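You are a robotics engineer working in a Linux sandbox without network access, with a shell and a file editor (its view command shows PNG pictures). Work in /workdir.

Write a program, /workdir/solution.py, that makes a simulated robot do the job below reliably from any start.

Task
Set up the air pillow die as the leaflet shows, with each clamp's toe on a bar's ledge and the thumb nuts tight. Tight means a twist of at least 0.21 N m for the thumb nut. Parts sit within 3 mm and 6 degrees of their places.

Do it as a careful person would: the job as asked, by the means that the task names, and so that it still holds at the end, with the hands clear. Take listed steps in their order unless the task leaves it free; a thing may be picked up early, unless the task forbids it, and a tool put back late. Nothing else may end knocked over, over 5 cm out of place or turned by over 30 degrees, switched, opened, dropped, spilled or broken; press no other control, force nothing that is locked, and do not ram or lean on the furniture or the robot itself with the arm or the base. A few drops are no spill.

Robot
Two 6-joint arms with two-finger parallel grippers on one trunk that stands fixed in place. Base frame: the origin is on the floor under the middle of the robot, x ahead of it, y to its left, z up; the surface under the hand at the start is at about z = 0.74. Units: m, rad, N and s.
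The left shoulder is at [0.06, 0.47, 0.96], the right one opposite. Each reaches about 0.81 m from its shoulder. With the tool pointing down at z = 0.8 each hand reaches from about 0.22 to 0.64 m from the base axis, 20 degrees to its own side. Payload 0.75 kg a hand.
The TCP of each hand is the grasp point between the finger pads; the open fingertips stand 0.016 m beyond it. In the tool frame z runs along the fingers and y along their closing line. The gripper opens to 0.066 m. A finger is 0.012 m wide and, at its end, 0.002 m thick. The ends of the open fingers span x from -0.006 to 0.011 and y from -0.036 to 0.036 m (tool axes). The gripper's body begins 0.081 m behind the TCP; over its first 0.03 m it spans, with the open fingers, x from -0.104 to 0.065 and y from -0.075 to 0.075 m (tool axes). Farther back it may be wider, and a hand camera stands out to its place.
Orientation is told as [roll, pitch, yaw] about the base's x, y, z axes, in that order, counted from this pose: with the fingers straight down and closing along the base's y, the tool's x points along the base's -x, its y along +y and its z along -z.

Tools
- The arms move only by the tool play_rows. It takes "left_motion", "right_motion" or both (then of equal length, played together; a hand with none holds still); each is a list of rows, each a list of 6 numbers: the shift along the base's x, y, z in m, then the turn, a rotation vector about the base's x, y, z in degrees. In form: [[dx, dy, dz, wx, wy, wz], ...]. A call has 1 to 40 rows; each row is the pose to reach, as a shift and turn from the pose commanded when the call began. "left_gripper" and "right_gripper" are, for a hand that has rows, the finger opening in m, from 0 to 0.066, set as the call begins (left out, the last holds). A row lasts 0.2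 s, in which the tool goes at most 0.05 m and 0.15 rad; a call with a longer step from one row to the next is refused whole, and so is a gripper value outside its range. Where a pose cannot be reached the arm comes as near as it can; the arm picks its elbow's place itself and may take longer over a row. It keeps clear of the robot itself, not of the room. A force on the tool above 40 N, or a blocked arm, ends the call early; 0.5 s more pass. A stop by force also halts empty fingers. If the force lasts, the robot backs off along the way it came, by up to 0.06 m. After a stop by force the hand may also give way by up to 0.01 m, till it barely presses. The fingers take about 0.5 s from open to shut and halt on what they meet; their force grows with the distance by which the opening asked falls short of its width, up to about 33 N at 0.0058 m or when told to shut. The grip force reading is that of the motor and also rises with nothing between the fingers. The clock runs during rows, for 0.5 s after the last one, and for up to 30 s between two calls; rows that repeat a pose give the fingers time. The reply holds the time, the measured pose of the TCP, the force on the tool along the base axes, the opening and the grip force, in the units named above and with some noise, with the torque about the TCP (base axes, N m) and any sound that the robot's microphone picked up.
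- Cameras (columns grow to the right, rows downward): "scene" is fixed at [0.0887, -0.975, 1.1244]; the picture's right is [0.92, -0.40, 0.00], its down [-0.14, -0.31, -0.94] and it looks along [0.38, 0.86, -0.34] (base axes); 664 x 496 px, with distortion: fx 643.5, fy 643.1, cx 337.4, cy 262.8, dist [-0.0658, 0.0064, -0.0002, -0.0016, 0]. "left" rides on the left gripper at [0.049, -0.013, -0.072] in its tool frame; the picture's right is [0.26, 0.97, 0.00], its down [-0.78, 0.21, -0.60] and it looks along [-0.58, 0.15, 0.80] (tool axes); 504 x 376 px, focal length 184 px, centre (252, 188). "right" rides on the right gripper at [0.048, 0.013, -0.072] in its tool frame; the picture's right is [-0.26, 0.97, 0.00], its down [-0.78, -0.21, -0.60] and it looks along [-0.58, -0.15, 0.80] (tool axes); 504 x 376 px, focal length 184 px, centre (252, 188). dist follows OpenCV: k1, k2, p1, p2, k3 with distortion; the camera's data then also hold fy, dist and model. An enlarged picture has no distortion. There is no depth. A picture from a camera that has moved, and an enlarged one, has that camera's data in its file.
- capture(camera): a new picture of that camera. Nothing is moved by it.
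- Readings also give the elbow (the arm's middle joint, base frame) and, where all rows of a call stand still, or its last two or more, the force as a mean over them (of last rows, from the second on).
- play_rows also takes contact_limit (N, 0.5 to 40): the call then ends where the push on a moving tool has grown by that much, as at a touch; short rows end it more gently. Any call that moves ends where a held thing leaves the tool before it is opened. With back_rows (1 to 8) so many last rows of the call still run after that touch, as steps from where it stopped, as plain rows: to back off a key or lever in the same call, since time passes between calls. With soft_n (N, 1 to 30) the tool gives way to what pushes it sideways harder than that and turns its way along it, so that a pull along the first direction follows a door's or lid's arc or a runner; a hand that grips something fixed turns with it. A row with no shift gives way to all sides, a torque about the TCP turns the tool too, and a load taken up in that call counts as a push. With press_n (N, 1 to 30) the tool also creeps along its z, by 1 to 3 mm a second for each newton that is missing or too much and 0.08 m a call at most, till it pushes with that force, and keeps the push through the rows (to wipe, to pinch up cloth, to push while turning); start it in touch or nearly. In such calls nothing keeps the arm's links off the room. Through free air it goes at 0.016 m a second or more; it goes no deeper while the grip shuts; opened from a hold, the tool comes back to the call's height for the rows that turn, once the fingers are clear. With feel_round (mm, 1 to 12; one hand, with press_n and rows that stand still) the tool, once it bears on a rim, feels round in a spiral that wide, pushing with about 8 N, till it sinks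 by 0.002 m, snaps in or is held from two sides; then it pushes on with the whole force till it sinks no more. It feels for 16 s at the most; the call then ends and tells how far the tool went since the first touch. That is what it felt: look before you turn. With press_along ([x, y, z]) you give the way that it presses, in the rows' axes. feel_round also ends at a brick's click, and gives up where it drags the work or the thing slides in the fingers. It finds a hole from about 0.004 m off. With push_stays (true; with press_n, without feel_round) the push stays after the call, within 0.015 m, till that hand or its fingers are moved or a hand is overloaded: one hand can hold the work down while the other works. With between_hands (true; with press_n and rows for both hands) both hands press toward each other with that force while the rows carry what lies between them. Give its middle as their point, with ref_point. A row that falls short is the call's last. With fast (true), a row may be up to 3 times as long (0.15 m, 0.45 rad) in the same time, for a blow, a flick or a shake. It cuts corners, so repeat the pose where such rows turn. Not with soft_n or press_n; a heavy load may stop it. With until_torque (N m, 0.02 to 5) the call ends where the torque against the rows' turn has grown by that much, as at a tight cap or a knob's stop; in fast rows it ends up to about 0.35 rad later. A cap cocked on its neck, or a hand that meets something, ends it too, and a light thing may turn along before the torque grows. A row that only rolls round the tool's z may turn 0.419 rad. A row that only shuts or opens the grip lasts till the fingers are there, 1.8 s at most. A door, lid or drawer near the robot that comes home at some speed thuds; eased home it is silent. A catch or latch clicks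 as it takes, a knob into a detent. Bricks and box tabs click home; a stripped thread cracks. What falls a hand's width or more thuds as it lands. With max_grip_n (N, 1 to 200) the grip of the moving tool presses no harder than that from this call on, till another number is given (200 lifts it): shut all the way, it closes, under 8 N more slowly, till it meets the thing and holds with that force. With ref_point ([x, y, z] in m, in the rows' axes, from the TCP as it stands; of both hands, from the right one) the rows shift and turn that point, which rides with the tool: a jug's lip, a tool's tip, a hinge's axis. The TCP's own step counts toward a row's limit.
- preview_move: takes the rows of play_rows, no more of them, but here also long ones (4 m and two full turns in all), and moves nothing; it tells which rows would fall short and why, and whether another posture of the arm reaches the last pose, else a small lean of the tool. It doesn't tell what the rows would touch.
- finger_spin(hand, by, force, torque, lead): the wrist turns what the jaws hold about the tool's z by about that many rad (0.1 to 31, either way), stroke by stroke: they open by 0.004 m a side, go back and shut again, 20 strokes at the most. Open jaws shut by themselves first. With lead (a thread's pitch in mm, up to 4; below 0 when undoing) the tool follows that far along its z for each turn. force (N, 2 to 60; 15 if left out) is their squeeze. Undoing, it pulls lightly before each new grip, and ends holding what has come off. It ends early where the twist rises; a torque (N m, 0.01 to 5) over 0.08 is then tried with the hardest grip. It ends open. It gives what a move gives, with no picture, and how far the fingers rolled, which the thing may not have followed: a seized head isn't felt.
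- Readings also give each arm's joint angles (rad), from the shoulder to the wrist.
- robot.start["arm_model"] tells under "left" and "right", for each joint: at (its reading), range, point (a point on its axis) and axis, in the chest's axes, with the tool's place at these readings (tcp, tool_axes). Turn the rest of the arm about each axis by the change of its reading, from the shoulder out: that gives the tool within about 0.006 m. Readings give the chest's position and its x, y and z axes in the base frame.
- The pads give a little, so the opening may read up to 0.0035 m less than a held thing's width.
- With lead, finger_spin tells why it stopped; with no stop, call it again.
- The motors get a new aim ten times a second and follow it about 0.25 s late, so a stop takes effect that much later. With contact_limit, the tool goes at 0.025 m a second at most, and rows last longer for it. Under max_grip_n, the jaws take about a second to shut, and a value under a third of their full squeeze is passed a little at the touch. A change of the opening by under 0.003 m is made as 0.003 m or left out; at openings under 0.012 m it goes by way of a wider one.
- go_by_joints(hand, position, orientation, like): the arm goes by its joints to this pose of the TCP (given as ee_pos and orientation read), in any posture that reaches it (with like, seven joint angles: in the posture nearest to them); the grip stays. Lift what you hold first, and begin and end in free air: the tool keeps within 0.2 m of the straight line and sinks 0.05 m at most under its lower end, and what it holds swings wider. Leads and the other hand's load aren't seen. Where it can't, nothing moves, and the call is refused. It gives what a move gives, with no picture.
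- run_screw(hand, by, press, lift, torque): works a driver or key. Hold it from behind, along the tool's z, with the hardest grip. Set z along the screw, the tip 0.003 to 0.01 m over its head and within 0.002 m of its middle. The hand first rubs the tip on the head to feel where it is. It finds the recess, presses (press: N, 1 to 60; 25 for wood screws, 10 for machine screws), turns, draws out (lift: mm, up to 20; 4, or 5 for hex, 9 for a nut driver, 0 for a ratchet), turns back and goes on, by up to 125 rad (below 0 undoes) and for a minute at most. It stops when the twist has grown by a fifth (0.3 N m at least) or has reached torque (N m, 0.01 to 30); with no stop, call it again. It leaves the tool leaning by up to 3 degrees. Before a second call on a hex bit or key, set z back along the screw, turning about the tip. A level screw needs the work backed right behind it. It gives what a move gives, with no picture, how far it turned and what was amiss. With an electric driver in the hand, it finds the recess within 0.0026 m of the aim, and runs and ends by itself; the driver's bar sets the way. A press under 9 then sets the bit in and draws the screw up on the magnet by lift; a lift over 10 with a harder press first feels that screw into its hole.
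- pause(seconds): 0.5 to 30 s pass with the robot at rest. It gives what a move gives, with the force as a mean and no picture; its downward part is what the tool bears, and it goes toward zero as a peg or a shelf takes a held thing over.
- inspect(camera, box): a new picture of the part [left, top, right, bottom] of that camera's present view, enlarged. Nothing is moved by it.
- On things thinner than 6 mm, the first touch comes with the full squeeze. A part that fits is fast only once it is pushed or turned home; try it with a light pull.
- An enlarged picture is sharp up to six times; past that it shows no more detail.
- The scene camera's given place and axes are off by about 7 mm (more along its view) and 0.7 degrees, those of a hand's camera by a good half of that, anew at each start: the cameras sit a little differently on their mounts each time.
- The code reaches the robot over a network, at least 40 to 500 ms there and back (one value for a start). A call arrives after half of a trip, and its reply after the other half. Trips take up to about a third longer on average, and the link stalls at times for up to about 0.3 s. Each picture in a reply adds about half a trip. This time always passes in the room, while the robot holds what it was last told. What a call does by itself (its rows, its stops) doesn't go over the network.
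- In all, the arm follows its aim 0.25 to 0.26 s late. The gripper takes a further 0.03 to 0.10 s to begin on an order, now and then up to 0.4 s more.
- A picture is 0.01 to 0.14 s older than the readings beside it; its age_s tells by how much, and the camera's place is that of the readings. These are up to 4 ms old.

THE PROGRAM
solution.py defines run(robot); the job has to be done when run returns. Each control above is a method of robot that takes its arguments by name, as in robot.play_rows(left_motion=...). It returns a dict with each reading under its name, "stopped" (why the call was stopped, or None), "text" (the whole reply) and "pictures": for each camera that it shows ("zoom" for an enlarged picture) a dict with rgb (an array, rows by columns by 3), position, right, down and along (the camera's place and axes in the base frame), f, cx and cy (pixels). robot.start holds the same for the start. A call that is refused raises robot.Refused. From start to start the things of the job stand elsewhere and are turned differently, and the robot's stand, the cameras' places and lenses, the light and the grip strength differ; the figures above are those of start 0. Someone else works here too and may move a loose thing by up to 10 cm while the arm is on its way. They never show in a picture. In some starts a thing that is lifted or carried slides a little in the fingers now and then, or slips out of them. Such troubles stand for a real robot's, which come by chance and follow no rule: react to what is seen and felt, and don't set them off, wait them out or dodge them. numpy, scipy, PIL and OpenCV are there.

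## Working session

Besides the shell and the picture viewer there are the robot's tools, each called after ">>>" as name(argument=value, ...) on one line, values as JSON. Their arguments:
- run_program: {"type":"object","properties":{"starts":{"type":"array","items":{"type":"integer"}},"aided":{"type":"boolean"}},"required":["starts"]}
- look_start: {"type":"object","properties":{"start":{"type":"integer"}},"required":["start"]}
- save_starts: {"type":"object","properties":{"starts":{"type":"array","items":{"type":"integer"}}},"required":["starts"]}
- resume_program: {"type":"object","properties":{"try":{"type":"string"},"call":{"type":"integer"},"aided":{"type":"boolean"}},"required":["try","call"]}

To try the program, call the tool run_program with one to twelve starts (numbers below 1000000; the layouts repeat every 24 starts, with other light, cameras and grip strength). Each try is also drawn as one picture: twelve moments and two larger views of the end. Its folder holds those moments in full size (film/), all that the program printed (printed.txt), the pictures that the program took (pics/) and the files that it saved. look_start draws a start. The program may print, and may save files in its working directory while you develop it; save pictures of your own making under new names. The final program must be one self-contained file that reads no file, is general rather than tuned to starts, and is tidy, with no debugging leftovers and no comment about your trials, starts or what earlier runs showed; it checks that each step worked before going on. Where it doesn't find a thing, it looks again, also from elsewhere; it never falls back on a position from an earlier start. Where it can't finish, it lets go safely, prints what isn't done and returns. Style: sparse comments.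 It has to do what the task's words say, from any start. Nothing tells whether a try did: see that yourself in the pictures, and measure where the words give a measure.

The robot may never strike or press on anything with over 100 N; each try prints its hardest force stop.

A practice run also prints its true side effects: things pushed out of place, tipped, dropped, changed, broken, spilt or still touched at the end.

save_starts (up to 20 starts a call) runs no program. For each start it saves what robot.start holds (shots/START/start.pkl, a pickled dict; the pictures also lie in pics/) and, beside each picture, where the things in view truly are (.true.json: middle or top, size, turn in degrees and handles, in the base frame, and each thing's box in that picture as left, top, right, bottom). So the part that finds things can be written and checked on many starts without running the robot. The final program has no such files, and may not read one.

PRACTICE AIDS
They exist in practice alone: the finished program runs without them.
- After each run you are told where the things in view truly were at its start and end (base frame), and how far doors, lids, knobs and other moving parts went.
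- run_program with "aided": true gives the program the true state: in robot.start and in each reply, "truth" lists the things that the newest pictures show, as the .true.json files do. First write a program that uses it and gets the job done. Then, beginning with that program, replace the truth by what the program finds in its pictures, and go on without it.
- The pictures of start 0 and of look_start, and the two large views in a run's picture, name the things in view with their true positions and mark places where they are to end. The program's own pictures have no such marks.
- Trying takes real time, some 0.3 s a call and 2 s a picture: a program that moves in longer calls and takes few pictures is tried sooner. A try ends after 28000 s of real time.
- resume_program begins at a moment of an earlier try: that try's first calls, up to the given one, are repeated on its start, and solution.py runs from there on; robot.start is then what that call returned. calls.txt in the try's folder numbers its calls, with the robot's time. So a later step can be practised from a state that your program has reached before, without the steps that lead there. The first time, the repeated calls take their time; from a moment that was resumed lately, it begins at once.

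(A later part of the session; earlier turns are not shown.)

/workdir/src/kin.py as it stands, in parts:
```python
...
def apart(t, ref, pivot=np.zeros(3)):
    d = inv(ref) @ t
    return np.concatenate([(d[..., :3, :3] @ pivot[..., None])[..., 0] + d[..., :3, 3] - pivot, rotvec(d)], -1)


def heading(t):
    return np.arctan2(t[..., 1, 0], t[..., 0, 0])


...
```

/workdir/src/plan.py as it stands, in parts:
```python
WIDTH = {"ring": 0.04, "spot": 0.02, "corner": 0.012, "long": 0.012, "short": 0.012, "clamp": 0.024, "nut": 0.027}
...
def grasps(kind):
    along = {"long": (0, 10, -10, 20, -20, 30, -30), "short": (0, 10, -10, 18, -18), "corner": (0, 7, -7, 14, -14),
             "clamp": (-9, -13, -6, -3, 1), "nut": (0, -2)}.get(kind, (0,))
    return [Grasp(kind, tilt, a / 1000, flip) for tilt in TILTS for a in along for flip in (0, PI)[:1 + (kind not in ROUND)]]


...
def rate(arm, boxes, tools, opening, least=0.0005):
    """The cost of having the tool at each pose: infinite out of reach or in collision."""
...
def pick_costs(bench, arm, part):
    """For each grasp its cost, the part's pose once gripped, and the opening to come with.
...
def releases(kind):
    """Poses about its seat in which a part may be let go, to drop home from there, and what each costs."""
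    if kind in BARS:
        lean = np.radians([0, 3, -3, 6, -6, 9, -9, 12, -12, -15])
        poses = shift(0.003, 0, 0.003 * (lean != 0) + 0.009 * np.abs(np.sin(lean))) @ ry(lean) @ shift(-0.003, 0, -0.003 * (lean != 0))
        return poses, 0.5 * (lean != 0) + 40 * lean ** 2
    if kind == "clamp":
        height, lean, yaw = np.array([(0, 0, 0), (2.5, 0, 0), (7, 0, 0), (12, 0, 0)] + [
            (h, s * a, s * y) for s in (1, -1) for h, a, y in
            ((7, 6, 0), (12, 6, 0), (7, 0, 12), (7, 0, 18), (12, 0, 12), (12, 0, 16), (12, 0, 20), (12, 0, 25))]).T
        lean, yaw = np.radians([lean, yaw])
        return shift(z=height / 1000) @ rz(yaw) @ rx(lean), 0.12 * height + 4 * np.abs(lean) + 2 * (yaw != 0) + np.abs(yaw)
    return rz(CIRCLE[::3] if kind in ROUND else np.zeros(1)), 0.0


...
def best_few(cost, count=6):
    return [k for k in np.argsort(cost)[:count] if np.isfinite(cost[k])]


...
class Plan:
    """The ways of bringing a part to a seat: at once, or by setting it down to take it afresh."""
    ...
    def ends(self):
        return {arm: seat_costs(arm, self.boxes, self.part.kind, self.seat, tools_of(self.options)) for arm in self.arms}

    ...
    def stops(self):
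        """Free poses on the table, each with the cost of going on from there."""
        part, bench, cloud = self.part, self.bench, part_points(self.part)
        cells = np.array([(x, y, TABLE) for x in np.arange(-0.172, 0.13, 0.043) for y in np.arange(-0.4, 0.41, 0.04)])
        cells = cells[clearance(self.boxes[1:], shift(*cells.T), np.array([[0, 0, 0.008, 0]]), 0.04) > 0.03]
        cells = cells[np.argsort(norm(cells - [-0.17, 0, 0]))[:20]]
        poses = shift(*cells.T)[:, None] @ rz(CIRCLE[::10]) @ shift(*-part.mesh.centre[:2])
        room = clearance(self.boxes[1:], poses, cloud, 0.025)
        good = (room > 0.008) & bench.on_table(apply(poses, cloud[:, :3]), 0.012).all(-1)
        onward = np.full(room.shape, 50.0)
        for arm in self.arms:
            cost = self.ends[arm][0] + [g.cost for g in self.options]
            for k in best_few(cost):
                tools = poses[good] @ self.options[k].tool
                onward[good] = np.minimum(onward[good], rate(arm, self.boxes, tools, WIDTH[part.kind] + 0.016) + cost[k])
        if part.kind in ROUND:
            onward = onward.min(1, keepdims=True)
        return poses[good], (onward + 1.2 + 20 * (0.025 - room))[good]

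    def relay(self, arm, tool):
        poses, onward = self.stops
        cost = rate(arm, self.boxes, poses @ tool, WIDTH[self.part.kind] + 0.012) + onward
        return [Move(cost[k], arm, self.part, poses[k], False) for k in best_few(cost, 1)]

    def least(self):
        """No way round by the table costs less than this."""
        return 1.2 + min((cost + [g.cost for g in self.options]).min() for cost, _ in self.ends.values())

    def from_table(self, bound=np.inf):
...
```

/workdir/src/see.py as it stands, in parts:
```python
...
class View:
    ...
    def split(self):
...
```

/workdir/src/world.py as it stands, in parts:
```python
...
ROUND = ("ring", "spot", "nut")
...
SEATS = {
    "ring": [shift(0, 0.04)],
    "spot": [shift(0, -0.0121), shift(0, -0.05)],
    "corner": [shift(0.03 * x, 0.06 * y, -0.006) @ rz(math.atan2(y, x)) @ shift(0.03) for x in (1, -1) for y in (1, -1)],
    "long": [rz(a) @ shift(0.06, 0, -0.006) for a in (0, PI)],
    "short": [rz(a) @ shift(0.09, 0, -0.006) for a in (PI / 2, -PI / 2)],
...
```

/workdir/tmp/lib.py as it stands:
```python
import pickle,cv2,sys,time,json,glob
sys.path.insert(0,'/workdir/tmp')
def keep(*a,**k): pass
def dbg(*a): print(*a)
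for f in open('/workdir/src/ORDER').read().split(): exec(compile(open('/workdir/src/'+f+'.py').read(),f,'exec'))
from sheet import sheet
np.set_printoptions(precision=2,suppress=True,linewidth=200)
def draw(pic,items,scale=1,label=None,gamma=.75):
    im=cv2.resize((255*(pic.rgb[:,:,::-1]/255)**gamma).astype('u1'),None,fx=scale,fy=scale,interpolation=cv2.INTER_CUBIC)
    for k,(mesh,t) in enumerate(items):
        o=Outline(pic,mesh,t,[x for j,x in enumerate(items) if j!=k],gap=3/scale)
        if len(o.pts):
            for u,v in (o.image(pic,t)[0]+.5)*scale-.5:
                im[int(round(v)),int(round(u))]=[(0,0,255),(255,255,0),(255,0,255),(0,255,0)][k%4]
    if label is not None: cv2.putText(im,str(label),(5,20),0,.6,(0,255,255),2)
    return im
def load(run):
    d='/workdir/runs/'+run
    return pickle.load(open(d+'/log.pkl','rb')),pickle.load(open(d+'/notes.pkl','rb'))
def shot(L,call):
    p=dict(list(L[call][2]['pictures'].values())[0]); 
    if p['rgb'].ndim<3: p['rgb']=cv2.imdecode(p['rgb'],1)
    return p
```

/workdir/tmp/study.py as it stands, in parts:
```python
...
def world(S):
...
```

View /workdir/start0/pics/000_scene.png

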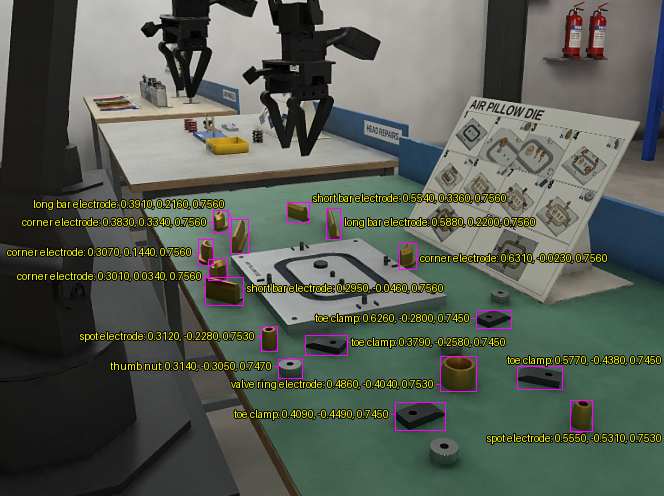

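```bash
cd /workdir; python - <<'E'
import re
s=open('src/plan.py').read()
s=s.replace('"long": (0, 10, -10, 20, -20, 30, -30)','"long": (0, 10, -10, 20, -20, 30, -30, 36, -36)')
s=s.replace('[0, 3, -3, 6, -6, 9, -9, 12, -12, -15]','[0, 3, -3, 6, -6, 9, -9, 12, -12, -15, -18]')
open('src/plan.py','w').write(s)
E
(python tmp/study.py 17 > tmp/s1.txt &  python tmp/study.py 9 > tmp/s2.txt; wait); cat tmp/s1.txt tmp/s2.txt; cat tmp/why.py
```

```text
17 (0.57, -0.05) 12s relays 6 corner3 ~l(36,0|5.2) TW-42 r(0,0|0.2); long0 NONE pick 0.0[-130.  312.    0.]; clamp0 r(46,-3|6.5) rel z12 r[ 0.  0. 25.]; nut0 r(48,-2|4.3) turn 7.1 r t48 sw28
9 (0.57, 0.05) 15s relays 10 corner3 ~l(43,14|6.0) TW12 l(25,0|0.8); long0 l(36,20|5.5) rel z2 r[  0. -15.   0.]; clamp0 ~r(0,-9|7.7) l(46,-3|6.4) rel z12 r[  0.   0. -25.]; nut0 ~r(0,0|5.5) l(48,-2|4.3) turn 7.2 l t48 sw28
exec(open('/workdir/tmp/study.py').read().split("if __name__")[0])
for S in range(24):
    bench,arms,X,Y=world(S)
    for p in list(bench.parts):
        c=min(pick_costs(bench,a,p,GRASPS[p.kind])[0].min() for a in arms)
        if c>2.2:
            a=min(arms,key=lambda a:norm((p.centre-a.shoulder)[:2])); d=(p.centre-a.shoulder)[:2]
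            tang=heading(p.pose)+(0 if p.kind=='clamp' else PI/2)
            parts=bench.parts; bench.parts=[p]; c2=pick_costs(bench,a,p,GRASPS[p.kind])[0].min()
            lf=bench.leaflet; bench.leaflet=None; c3=pick_costs(bench,a,p,GRASPS[p.kind])[0].min(); bench.parts=parts; bench.leaflet=lf
            print(S,(X,Y),p.kind,np.round(p.centre[:2]*1000),'D %.3f'%norm(d),'off %.0f'%math.degrees(wrap(2*(tang-math.atan2(d[1],d[0])))/2),'cost %.1f alone %.1f noleaf %.1f'%(c,c2,c3),'leaf',np.round(apply(inv(lf),p.centre)[:2]*1000))
```

```bash
cd /workdir; cat > tmp/t.py <<'E'
exec(open('/workdir/tmp/study.py').read().split("if __name__")[0])
bench,arms,X,Y=world(17)
for kind in ('ring','spot','corner'):
    for seat in SEATS[kind]:
        p=[p for p in bench.parts if p.kind==kind and p.seat is None][0]; p.pose=p.seat=seat
for p in bench.parts:
    if p.seat is None: print(p.kind,p.centre*1000,math.degrees(heading(p.pose)))
print(bench.leaflet[:3,3])
p=[p for p in bench.parts if p.kind=='long'][0]
pl=Plan(bench,arms,p,SEATS['long'][0])
for a in arms:
    c,t=pl.ends[a]
    for k in best_few(c+[g.cost for g in pl.options],10): print(a.hand,c[k],pl.options[k].cost,math.degrees(pl.options[k].tilt),pl.options[k].along,np.degrees(apart(t[k],SEATS['long'][0])[3:]))
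poses,on=pl.stops; print(len(poses),on.min())
E
python tmp/t.py
```

```text
long [-130.  312.    0.] 45.0
clamp [-175.     -5.    -11.05] 72.0
short [-150.  188.    0.] 121.0
clamp [ -23.   -388.    -11.05] 50.0
long [  5. 259.   0.] 80.0
clamp [-101.   -289.    -11.05] -11.0
short [-69. 194.   0.] 31.0
clamp [  45.   -459.    -11.05] 176.0
nut [ 171. -411.   -9.] 145.0
nut [ 136.29 -469.7    -9.  ] 0.0
nut [  35.67 -309.38   -9.  ] 0.0
nut [ 169.51 -251.82   -9.  ] 0.0
[ 0.2   0.09 -0.02]
right 3.808756522063831 1.4295683520871485 36.0 -0.02 [  0. -15.   0.]
right 3.9186571322419352 1.3877903012655264 -31.0 -0.02 [  0. -15.   0.]
right 3.7951568102592295 1.6147757433174674 40.0 -0.02 [  0. -15.   0.]
right 3.8674502592311897 1.6180639113025361 -36.0 -0.02 [  0. -15.   0.]
right 3.707207817515073 2.0254746808300537 31.0 -0.03 [  0. -15.   0.]
right 4.992825348327689 0.7454746808300539 31.0 -0.01 [  0. -18.   0.]
right 4.918082312523189 0.9495683520871485 36.0 -0.01 [  0. -18.   0.]
right 4.987742295398226 0.9077903012655264 -31.0 -0.01 [  0. -18.   0.]
right 3.957178399885053 1.9516714686329604 -25.0 -0.03 [  0. -15.   0.]
right 4.145568476419657 1.7664752183712484 43.0 -0.02 [  0. -15.   0.]
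112 6.523296502107698
```

```bash
cd /workdir; cat >> tmp/t.py <<'E'
for k in np.argsort(on)[:20]: print(poses[k][:2,3]*1000, math.degrees(heading(poses[k])), on[k])
for a in arms:
    c,src,op=pick_costs(bench,a,p)
    for k in best_few(c):
        g=pl.options[k]; print(a.hand,c[k],math.degrees(g.tilt),g.along,[m.cost for m in pl.relay(a,g.tool)])
print(pl.least(), pl.from_table())
E
python tmp/t.py | tail -34
```

```text
right 3.707207817515073 2.0254746808300537 31.0 -0.03 [  0. -15.   0.]
right 4.992825348327689 0.7454746808300539 31.0 -0.01 [  0. -18.   0.]
right 4.918082312523189 0.9495683520871485 36.0 -0.01 [  0. -18.   0.]
right 4.987742295398226 0.9077903012655264 -31.0 -0.01 [  0. -18.   0.]
right 3.957178399885053 1.9516714686329604 -25.0 -0.03 [  0. -15.   0.]
right 4.145568476419657 1.7664752183712484 43.0 -0.02 [  0. -15.   0.]
112 6.523296502107698
[-169.18 -241.03] 160.0 6.523296502107698
[-169.18 -281.03] 160.0 6.524517903273721
[-169. -200.] 180.0 6.5346177111711174
[-169. -240.] 180.0 6.535986495527516
[-169. -160.] 180.0 6.538341785481284
[-169. -280.] 180.0 6.53954286742447
[-130.5 -202.6] 59.99999999999999 6.543582044467293
[-129.52 -202.95] 80.0 6.5492542759414745
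[-169.18 -158.97] -160.00000000000003 6.54945551365718
[-169.18 -198.97] -160.00000000000003 6.551261997833542
[-128.48 -242.95] 100.0 6.552220576035825
[-169.18 -278.97] -160.00000000000003 6.561784144973167
[-169. -120.] 180.0 6.562715929769794
[-174.82 -281.03] 20.0 6.569006741639417
[ -45.82 -241.03] 20.0 6.579083024399538
[ -40.18 -238.97] -160.00000000000003 6.580508005981153
[-128.48 -202.95] 100.0 6.586188797232283
[-169.18 -118.97] -160.00000000000003 6.58680801077869
[-174.82 -201.03] 20.0 6.587400463869788
[-131.3  -201.93] 40.0 6.591762831852129
left 0.0033653957810037406 0.0 0.0 [np.float64(51.22867997713924)]
left 0.09117681654623369 10.0 0.0 [np.float64(51.26033969414436)]
left 0.11592223467405656 -10.0 0.0 [np.float64(51.22063975612394)]
left 0.16299126715470266 0.0 -0.01 [np.float64(51.227283227090275)]
left 0.16382854275273842 0.0 0.01 [np.float64(51.2301744200595)]
left 0.24504593383983223 10.0 -0.01 [np.float64(51.25780137170909)]
6.43832487415098 None
```

```bash
cd /workdir; python - <<'E'
s=open('src/plan.py').read()
old=s[s.index("        onward = np.full(room.shape, 50.0)"):s.index("        if part.kind in ROUND:\n            onward = onward.min(1")]
new='''        onward = np.full(room.shape, 50.0)
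        for arm in self.arms:
            cost = self.ends[arm][0] + [g.cost for g in self.options]
            takes = [rate(arm, self.boxes, poses[good] @ self.options[k].tool, WIDTH[part.kind] + 0.016) for k in [0] + best_few(cost)]
            for take, k in zip(takes[1:], best_few(cost)):
                onward[good] = np.minimum(onward[good], cost[k] + np.minimum(take, take.min(initial=50) + 2.5 + takes[0]))
'''
s=s.replace(old,new)
open('src/plan.py','w').write(s)
E
(python tmp/study.py 17 2 13 > tmp/s1.txt &  python tmp/study.py 9 20 5 > tmp/s2.txt; wait); cat tmp/s1.txt tmp/s2.txt
```

```text
17 (0.57, -0.05) 13s relays 6 corner3 ~l(36,0|5.2) TW-42 r(0,0|0.2); long0 NONE pick 0.0[-130.  312.    0.]; clamp0 r(46,-3|6.5) rel z12 r[ 0.  0. 25.]; nut0 r(48,-2|4.3) turn 7.1 r t48 sw28
2 (0.52, 0) 20s relays 4 long0 l(-36,10|3.4) rel z1 r[ 0. -9.  0.]; clamp0 r(43,-3|6.4) rel z12 r[ 0.  0. 25.]; nut0 r(48,0|3.4) turn 5.7 r t48 sw40
13 (0.52, 0) 18s relays 4 corner3 l(36,0|4.9) TW52; long0 l(-40,10|3.5) rel z1 r[ 0. -9.  0.]; clamp0 r(43,-3|6.1) rel z12 r[ 0.  0. 25.]; nut0 r(48,0|3.3) turn 5.6 r t48 sw42
9 (0.57, 0.05) 18s relays 10 corner3 ~l(43,14|6.0) TW12 l(25,0|0.8); long0 l(36,20|5.5) rel z2 r[  0. -15.   0.]; clamp0 ~r(0,-9|7.7) l(46,-3|6.4) rel z12 r[  0.   0. -25.]; nut0 ~r(0,0|5.5) l(48,-2|4.3) turn 7.2 l t48 sw28
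20 (0.52, 0) 20s relays 4 long0 l(-36,10|3.4) rel z1 r[ 0. -9.  0.]; short1 ~l(43,0|7.2) TW52 r(10,0|0.2); clamp0 r(43,-3|6.0) rel z12 r[ 0.  0. 25.]; clamp3 r(25,-13|3.8) TW-42; nut0 r(48,0|3.4) turn 5.6 l t48 sw42
5 (0.52, 0.05) 21s relays 6 corner2 l(36,-7|5.2) TW-52; corner3 ~l(-43,-7|8.6) TW-60 l(18,0|0.4); long1 l(31,0|3.9) TW-42; clamp0 l(46,-9|3.6) rel z12 r[0. 0. 0.]; clamp3 ~r(36,-13|5.1) TW-32 r(10,-9|0.3); nut0 ~r(0,0|3.4) l(36,0|2.2) turn 3.5 l t40 sw64
```

```bash
cd /workdir; python tmp/t.py | tail -8; cat >> tmp/t.py <<'E'
for k in range(len(on)):
    if poses[k][1,3]>-.13: print(poses[k][:2,3]*1000, math.degrees(heading(poses[k])), on[k], rate(arms[0],pl.boxes,poses[k:k+1]@pl.options[0].tool,.024))
E
python tmp/t.py | tail -n +53
```

```text
[-131.3  -201.93] 40.0 6.591762831852129
left 0.0033653957810037406 0.0 0.0 [np.float64(51.22867997713924)]
left 0.09117681654623369 10.0 0.0 [np.float64(51.26033969414436)]
left 0.11592223467405656 -10.0 0.0 [np.float64(51.22063975612394)]
left 0.16299126715470266 0.0 -0.01 [np.float64(51.227283227090275)]
left 0.16382854275273842 0.0 0.01 [np.float64(51.2301744200595)]
left 0.24504593383983223 10.0 -0.01 [np.float64(51.25780137170909)]
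6.43832487415098 None
[-174.82 -121.03] 20.0 6.636431327900713 [inf]
[-169.18 -121.03] 160.0 6.767978573681533 [inf]
[-169. -120.] 180.0 6.562715929769794 [inf]
[-169.18 -118.97] -160.00000000000003 6.58680801077869 [inf]
[-174.82 -118.97] -19.999999999999993 7.20255471793283 [inf]
[-175.  280.] 0.0 51.2 [0.15]
[-174.82  278.97] 20.0 51.27278774054873 [0.2]
[-169.18  278.97] 160.0 51.2 [0.05]
[-169.  280.] 180.0 51.2 [0.03]
[-169.18  281.03] -160.00000000000003 51.27278774054873 [0.01]
[-174.82  281.03] -19.999999999999993 51.2 [0.1]
[-132.  280.] 0.0 51.497629715789394 [0.14]
[-131.82  278.97] 20.0 51.38798953786462 [0.19]
[-131.3   278.07] 40.0 51.38920762840667 [0.32]
[-130.5  277.4] 59.99999999999999 51.329963799553234 [inf]
[-129.52  277.05] 80.0 51.355783066678846 [0.25]
[-128.48  277.05] 100.0 51.345919523625774 [0.17]
[-127.5  277.4] 119.99999999999999 51.2 [0.13]
[-126.7   278.07] 140.0 51.2 [0.09]
[-126.18  278.97] 160.0 51.40412972446843 [0.06]
[-126.  280.] 180.0 51.49907236441213 [0.03]
[-126.18  281.03] -160.00000000000003 51.38798953786462 [0.01]
[-126.7   281.93] -140.0 51.38920762840667 [0.]
[-127.5  282.6] -120.00000000000001 51.329963799553234 [0.]
[-128.48  282.95] -100.0 51.355783066678846 [0.]
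[-129.52  282.95] -80.00000000000003 51.345919523625774 [0.02]
[-130.5  282.6] -59.99999999999999 51.2 [0.04]
[-131.3   281.93] -40.00000000000002 51.2 [0.06]
[-131.82  281.03] -19.999999999999993 51.40412972446843 [0.1]
[ 42.48 197.05] 80.0 51.2 [inf]
[ 43.52 197.05] 100.0 51.2 [inf]
[ 43.52 202.95] -100.0 51.2 [inf]
[ 42.48 202.95] -80.00000000000003 51.2 [inf]
```

```bash
cd /workdir; ls runs | tail -8; cut -c1-210 runs/019*/dbg.txt | head -48; cat tmp/far3.py
```

```text
013_start5
014_start1
014_start7
015_start1
016_start1
017_start1
018_start1
019_start9
exec(open('/workdir/tmp/study.py').read().split("if __name__")[0])
for S in (9,17,2):
    bench,arms,X,Y=world(S); bench.parts=[]
    for k in BRASS:
        for s in SEATS[k]:
            p=Part(k,s); p.seat=s; bench.parts.append(p)
    seat=SEATS['clamp'][0]; arm=min(arms,key=lambda a:norm((seat[:3,3]-a.shoulder)[:2])); sd=arm.side
    fp=finger_points(0); cloud=np.vstack([fp,body_points(arm.side)])
    print(S,arm.hand,(X,Y))
    az,th,ro=np.radians(np.array(list(itertools.product(range(10,81,5),range(24,51,2),(-30,-15,0,15,30,180)))).T)
    R=rz(-sd*az)@ry(-th)@DOWN@rz(ro)
    pts=apply(R,fp[:,:3])
    for low in (3,5):
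      for x in (-26,-22,-18,-14,-10):
        z=low/1000-pts[...,2].min(1); inside=pts[...,2]+z[:,None]<.0095
        k=np.where(inside,sd*pts[...,1],9).argmin(1); tip=pts[np.arange(len(k)),k]
        tools=seat@shift(x/1000-tip[:,0],sd*.0119-tip[:,1],z)@R
        s=arm.slack(arm.ik(tools)); c=np.minimum(clearance(bench.boxes(),tools,cloud),clearance(bench.boxes(),shift(0,sd*.012)@tools,cloud)); sc=np.where(s>.02,c,-1); k=sc.argmax()
        if sc[k]>-.01: print('  low',low,'x',x,'room %.1f slack %.0f'%(c[k]*1000,s[k]*1000),np.degrees([az[k],th[k],ro[k]]),'tipz %.1f'%((tip[k,2]+z[k])*1000))cut: 'runs/019*/dbg.txt': No such file or directory
```

```bash
cd /workdir; ls runs/019_start9 runs/018_start1; cut -c1-200 runs/018_start1/dbg.txt | head -44
```

```text
runs/018_start1:
calls.txt
dbg.txt
film
film.png
log.pkl
notes.pkl
pics
printed.txt
solution.py

runs/019_start9:
pics
[3]   settle 1 [ 0.29  0.51  0.15  1.58 -1.82  0.94]
[4] shut 10 [-0.19  0.36  0.76] yaw -40.64 lag [-0.26  2.18 -6.95 -0.25  6.63 -3.35] F [5.7 6.8 3.3] T [-0.21  0.27 -0.01] open 27.4 []
[4] grip 8.5
[5] turn 3.97 [0.08 0.42 0.75] yaw -42.19 lag [-0.2  -1.89  1.12 -0.47 -0.87 -6.09] F [-4.5 -6.  -0.7] T [ 0.15 -0.21  0.07] open 27.4 []
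[6] turn 3.94 [0.1  0.33 0.67] yaw -44.02 lag [-0.62  1.84 -6.07  1.21  6.41 -5.44] F [-5.8 -7.3  0.2] T [ 0.18 -0.23  0.07] open 27.4 []
[7] turn 3.91 [-0.04  0.18  0.74] yaw -45.58 lag [ 0.55 -5.28  7.97 -2.07 -7.39 -5.67] F [-6.9 -8.6  0.3] T [ 0.18 -0.19  0.01] open 27.4 []
[8] turn 3.88 [-0.29 -0.08  0.66] yaw -47.18 lag [-0.2  -4.61  6.91  1.73 -6.6  -9.63] F [ 2.   1.9 -1.4] T [-0.13  0.02  0.07] open 27.4 []
[9] turn 3.85 [-0.14  0.07  0.76] yaw -49.12 lag [ 1.04  1.88 -6.44 -2.1   6.81 -3.62] F [-6.1 -7.1  0.4] T [ 0.15 -0.2   0.07] open 27.1 []
[10] turn 3.82 [-0.22  0.06  0.67] yaw -51.36 lag [-0.23 -0.28 -1.79  1.09  1.82  3.41] F [4.6 6.7 0. ] T [-0.28  0.13 -0.03] open 27.1 []
[11] turn 3.67 [0.86 1.2  0.74] yaw -58.75 lag [ -1.04  -0.2   -2.04  -3.58   2.7  -17.29] F [2.5 2.6 1.1] T [-0.16  0.02  0.17] open 26.7 []
[12] turn 3.52 [2.55 1.55 0.57] yaw -67.57 lag [ -5.3   -0.3   -1.44   0.85   6.81 -18.69] F [1.6 1.8 1.6] T [-0.09 -0.04  0.15] open 27.1 []
[15] open [0.7  0.98 0.65] yaw -68.67 lag [-1.76 -2.08  1.85 -1.03 -1.2   4.54] F [ 2.9  3.5 -1.1] T [-0.05  0.13  0.01] open 38.0 []
[16] shut 15 [0.41 0.44 2.16] yaw -68.14 lag [-1.11 -3.39 -0.88  0.14  4.34 -4.3 ] F [5.7 7.2 2.9] T [-0.22  0.3  -0.06] open 27.4 []
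[16] grip 12.5
[17] turn 3.49 [0.12 0.07 1.15] yaw -69.98 lag [ 0.21 -2.49  0.94 -1.51  1.08 -0.41] F [-3.6 -5.1 -0.3] T [ 0.22 -0.29  0.06] open 27.4 []
[18] turn 3.46 [-0.15  0.05  1.06] yaw -71.36 lag [-0.88 -2.83  1.91  2.15 -0.89 -8.3 ] F [3.2 2.6 0.4] T [-0.02  0.2  -0.02] open 27.4 []
[19] turn 3.43 [ 0.01 -0.01  1.15] yaw -72.79 lag [  0.43  -3.52   3.01  -1.13  -1.13 -11.17] F [-5.  -5.4 -0.8] T [ 0.11 -0.18  0.11] open 27.4 []
[20] turn 3.40 [-0.19 -0.03  1.05] yaw -74.8 lag [ 0.1  -2.16  0.62 -0.7   0.43 -6.24] F [-3.4 -4.2  0.5] T [ 0.13 -0.19  0.07] open 27.4 []
[21] turn 3.37 [-0.41 -0.11  0.74] yaw -76.69 lag [ 0.37 -2.89  3.17 -0.71 -3.14 -2.79] F [-2.3 -3.7  0.5] T [ 0.15 -0.24  0.  ] open 27.1 []
[22] turn 3.34 [-0.4  -0.12  0.74] yaw -78.24 lag [ 0.99 -2.12  1.61 -1.08 -1.51 -5.58] F [-1.2 -0.7  0.8] T [0.08 0.13 0.  ] open 27.1 []
[23] turn 3.19 [-0.69 -0.17  0.65] yaw -85.97 lag [  0.9    0.41  -3.13   0.26   2.1  -21.2 ] F [-0.5  0.3 -0.3] T [ 0.12 -0.11  0.21] open 26.4 []
[24] turn 3.04 [0.98 0.13 0.53] yaw -94.17 lag [ -0.14  -2.64   3.42  -3.13   0.52 -28.08] F [2.2 1.9 0.6] T [-0.14 -0.04  0.29] open 27.1 []
[27] open [0.71 0.54 0.64] yaw -95.72 lag [-1.17 -3.17  4.08 -1.05 -2.11 -2.66] F [ 2.6  3.1 -0.5] T [-0.22  0.09  0.02] open 38.0 []
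[28] shut 22 [0.75 0.03 0.84] yaw -95.72 lag [-0.07 -3.4   3.86 -2.26  0.05 -1.25] F [-3.5 -4.9  0.4] T [0.16 0.1  0.03] open 27.1 []
[28] grip 19.1
[29] turn 3.01 [ 0.6  -0.    0.85] yaw -96.29 lag [ -0.82  -3.17   3.34   0.81  -0.08 -23.  ] F [-6.7 -8.9 -0.7] T [ 0.14 -0.22  0.23] open 27.1 []
[30] turn 2.98 [0.29 0.05 1.13] yaw -97.95 lag [  1.16  -1.78  -0.41  -4.24   2.8  -20.39] F [4.2 6.5 0.9] T [-0.28  0.03  0.21] open 27.1 []
[31] turn 2.95 [-0.06 -0.09  1.04] yaw -100.3 lag [  0.64  -1.02  -1.17  -1.23   3.28 -10.82] F [-7.5 -8.   0.6] T [ 0.18 -0.28  0.17] open 27.1 []
[32] turn 2.92 [-0.36  0.15  0.63] yaw -102.08 lag [ 1.09 -0.32 -1.59 -2.47  0.83 -8.89] F [-0.6 -1.5 -1. ] T [0.25 0.04 0.12] open 27.1 []
[33] turn 2.89 [-0.63  0.2   0.53] yaw -103.81 lag [ 0.97 -2.78  4.29 -1.49 -6.24 -9.08] F [0.9 0.2 0.1] T [ 0.04 -0.15  0.11] open 27.1 []
[34] turn 2.86 [-0.62  0.17  0.53] yaw -105.3 lag [  0.79  -1.92   1.96  -0.92  -3.82 -13.49] F [ 1.7  2.  -1.1] T [-0.06 -0.02  0.12] open 27.1 []
[35] turn 2.71 [-0.56  0.33  0.33] yaw -114.29 lag [ 1.08  1.86 -4.9  -2.53  2.4  -5.9 ] F [ 8.5 10.2  2.3] T [-0.11  0.31  0.06] open 26.4 []
[36] turn 2.56 [ 0.22 -0.25  0.42] yaw -121.81 lag [  1.16  -4.33   7.21  -2.95  -4.99 -24.36] F [-0.5 -1.6 -0.3] T [ 0.19 -0.11  0.21] open 26.7 []
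[39] open [ 0.26 -0.19  1.32] yaw -123.12 lag [ 1.24 -2.92  1.19 -3.51  2.37 -1.33] F [-5.5 -6.9 -1.1] T [ 0.19 -0.19 -0.01] open 37.6 []
[40] shut 200 [ 0.13 -0.22  1.44] yaw -123.12 lag [ 0.65 -2.5  -0.06 -1.38  3.4  -2.65] F [-5.6 -7.9  0.2] T [ 0.18 -0.22  0.09] open 26.4 []
[40] grip 32.9
[41] turn 2.53 [ 0.23 -0.22  1.44] yaw -123.18 lag [  0.46  -2.83   0.66  -1.12   3.1  -31.79] F [-7.  -9.3 -1.4] T [ 0.17 -0.18  0.29] open 26.4 []
[42] turn 2.50 [ 0.13 -0.21  1.33] yaw -124.09 lag [  0.14  -2.76   0.83  -1.15   2.32 -45.63] F [7.  8.1 3.1] T [-0.22  0.31  0.45] open 26.4 []
[43] turn 2.47 [ 0.33 -0.31  1.33] yaw -125.99 lag [  0.6   -3.72   2.77  -1.44   1.42 -42.47] F [8.3 8.6 2.8] T [-0.23  0.22  0.45] open 26.4 []
[44] turn 2.44 [ 0.56 -0.64  1.33] yaw -127.82 lag [  0.93  -3.44   2.21  -1.82   3.75 -40.08] F [-2.1 -3.2  0.8] T [ 0.11 -0.17  0.43] open 26.7 []
[45] turn 2.41 [ 1.   -0.99  1.04] yaw -129.7 lag [  1.01  -2.46   1.29  -2.11   6.77 -36.99] F [ 0.7 -0.7  1.2] T [-0.08  0.13  0.41] open 26.7 []
[46] turn 2.38 [ 1.09 -1.14  1.05] yaw -130.96 lag [  0.37  -1.56  -0.56  -0.03   9.36 -46.37] F [-1.8 -2.8  1.1] T [ 0.11 -0.02  0.48] open 26.7 []
[47] turn 2.23 [ 2.11 -3.26  1.17] yaw -140.69 lag [  2.52  -2.75   2.03  -2.15  17.22 -23.59] F [-4.  -4.5  3.8] T [0.14 0.02 0.3 ] open 26.1 []
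[48] turn 2.08 [ 2.07 -3.73  0.89] yaw -150.55 lag [ 2.32 -1.92  0.89  1.29 18.67 -3.06] F [-6.3 -6.7  2.5] T [0.1  0.01 0.07] open 26.1 []
```

```bash
cd /workdir; for r in 013_start5 014_start7; do grep -E "MOVE|seen|inhand 2|placed|down|more" runs/$r/dbg.txt | cut -c1-130 | sed 's/  */ /g' | awk '/MOVE/{printf "\n%s %s %s: ", $3,$4,$6} /seen/{printf "seen %s/%s ", $3,$4} /inhand/{printf "in %s/%s ", $4,$5} /down|more/{printf "%s ",$2} /placed/{$1="";printf "%s", $0}'; done
```

```text
ring right 10.0: seen 0.83/361 in 0.76/282 down  placed 0.8 352 [ 0.66 -0.14 -0.5 -2.9 -5.48 -0. ] 163.9
spot right 10.0: seen 0.78/219 in 0.89/169 down  placed 0.77 229 [ 0.56 -0.09 -0.65 0.77 -0.94 0.02] 192.7
spot right 31.0: seen 0.84/211 in 0.78/164 down  placed 0.83 206 [ 0.64 0.46 -0.59 -1.74 -5.4 -0.01] 223.2
corner left 18.0: seen 0.75/309 in 0.74/213 down more  placed 0.64 292 [ -0.26 -1.7 0.25 0.29 -2.41 -52.31] 254.7
MOVE corner 0.05: 
corner left 0.0: seen 0.72/335 in 0.78/252 down  placed 0.77 339 [-0.51 0.22 0.73 1.48 -2.53 10.3 ] 281.6
corner left 31.0: seen 0.77/277 in 0.65/188 down more down  placed 0.69 268 [ 0.01 0.92 0.06 -4.3 -3.51 11.61] 322.0
long left 46.0: seen 0.74/298 in 0.73/165 down  placed 0.75 239 [ 0.5 -1.15 -0.71 1.98 2.76 0.95] 362.5
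long left 18.0: seen 0.85/334 in 0.72/226 down  placed 0.57 343 [-0.5 0.8 1.17 1.57 0.2 5.46] 394.8
MOVE short 0.: 
MOVE short 0.: 
clamp right 25.0: seen 0.66/184 in 0.78/178 down  placed 0.69 118 [ 0.87 0.59 -0.56 -1.68 7.14 2.39] 424.2
MOVE clamp 0.13: 
clamp right 0.0: seen 0.51/191 in 0.8/168 down  placed 0.7 195 [-0.29 -0.16 0.21 -3.83 8.09 -0.9 ] 451.9
clamp right 10.0: seen 0.67/194 in 0.72/175 down  placed 0.7 196 [-0.74 0.29 0.18 4.04 13.5 -8.65] 483.9grep: runs/013_start5/dbg.txt: No such file or directory
```

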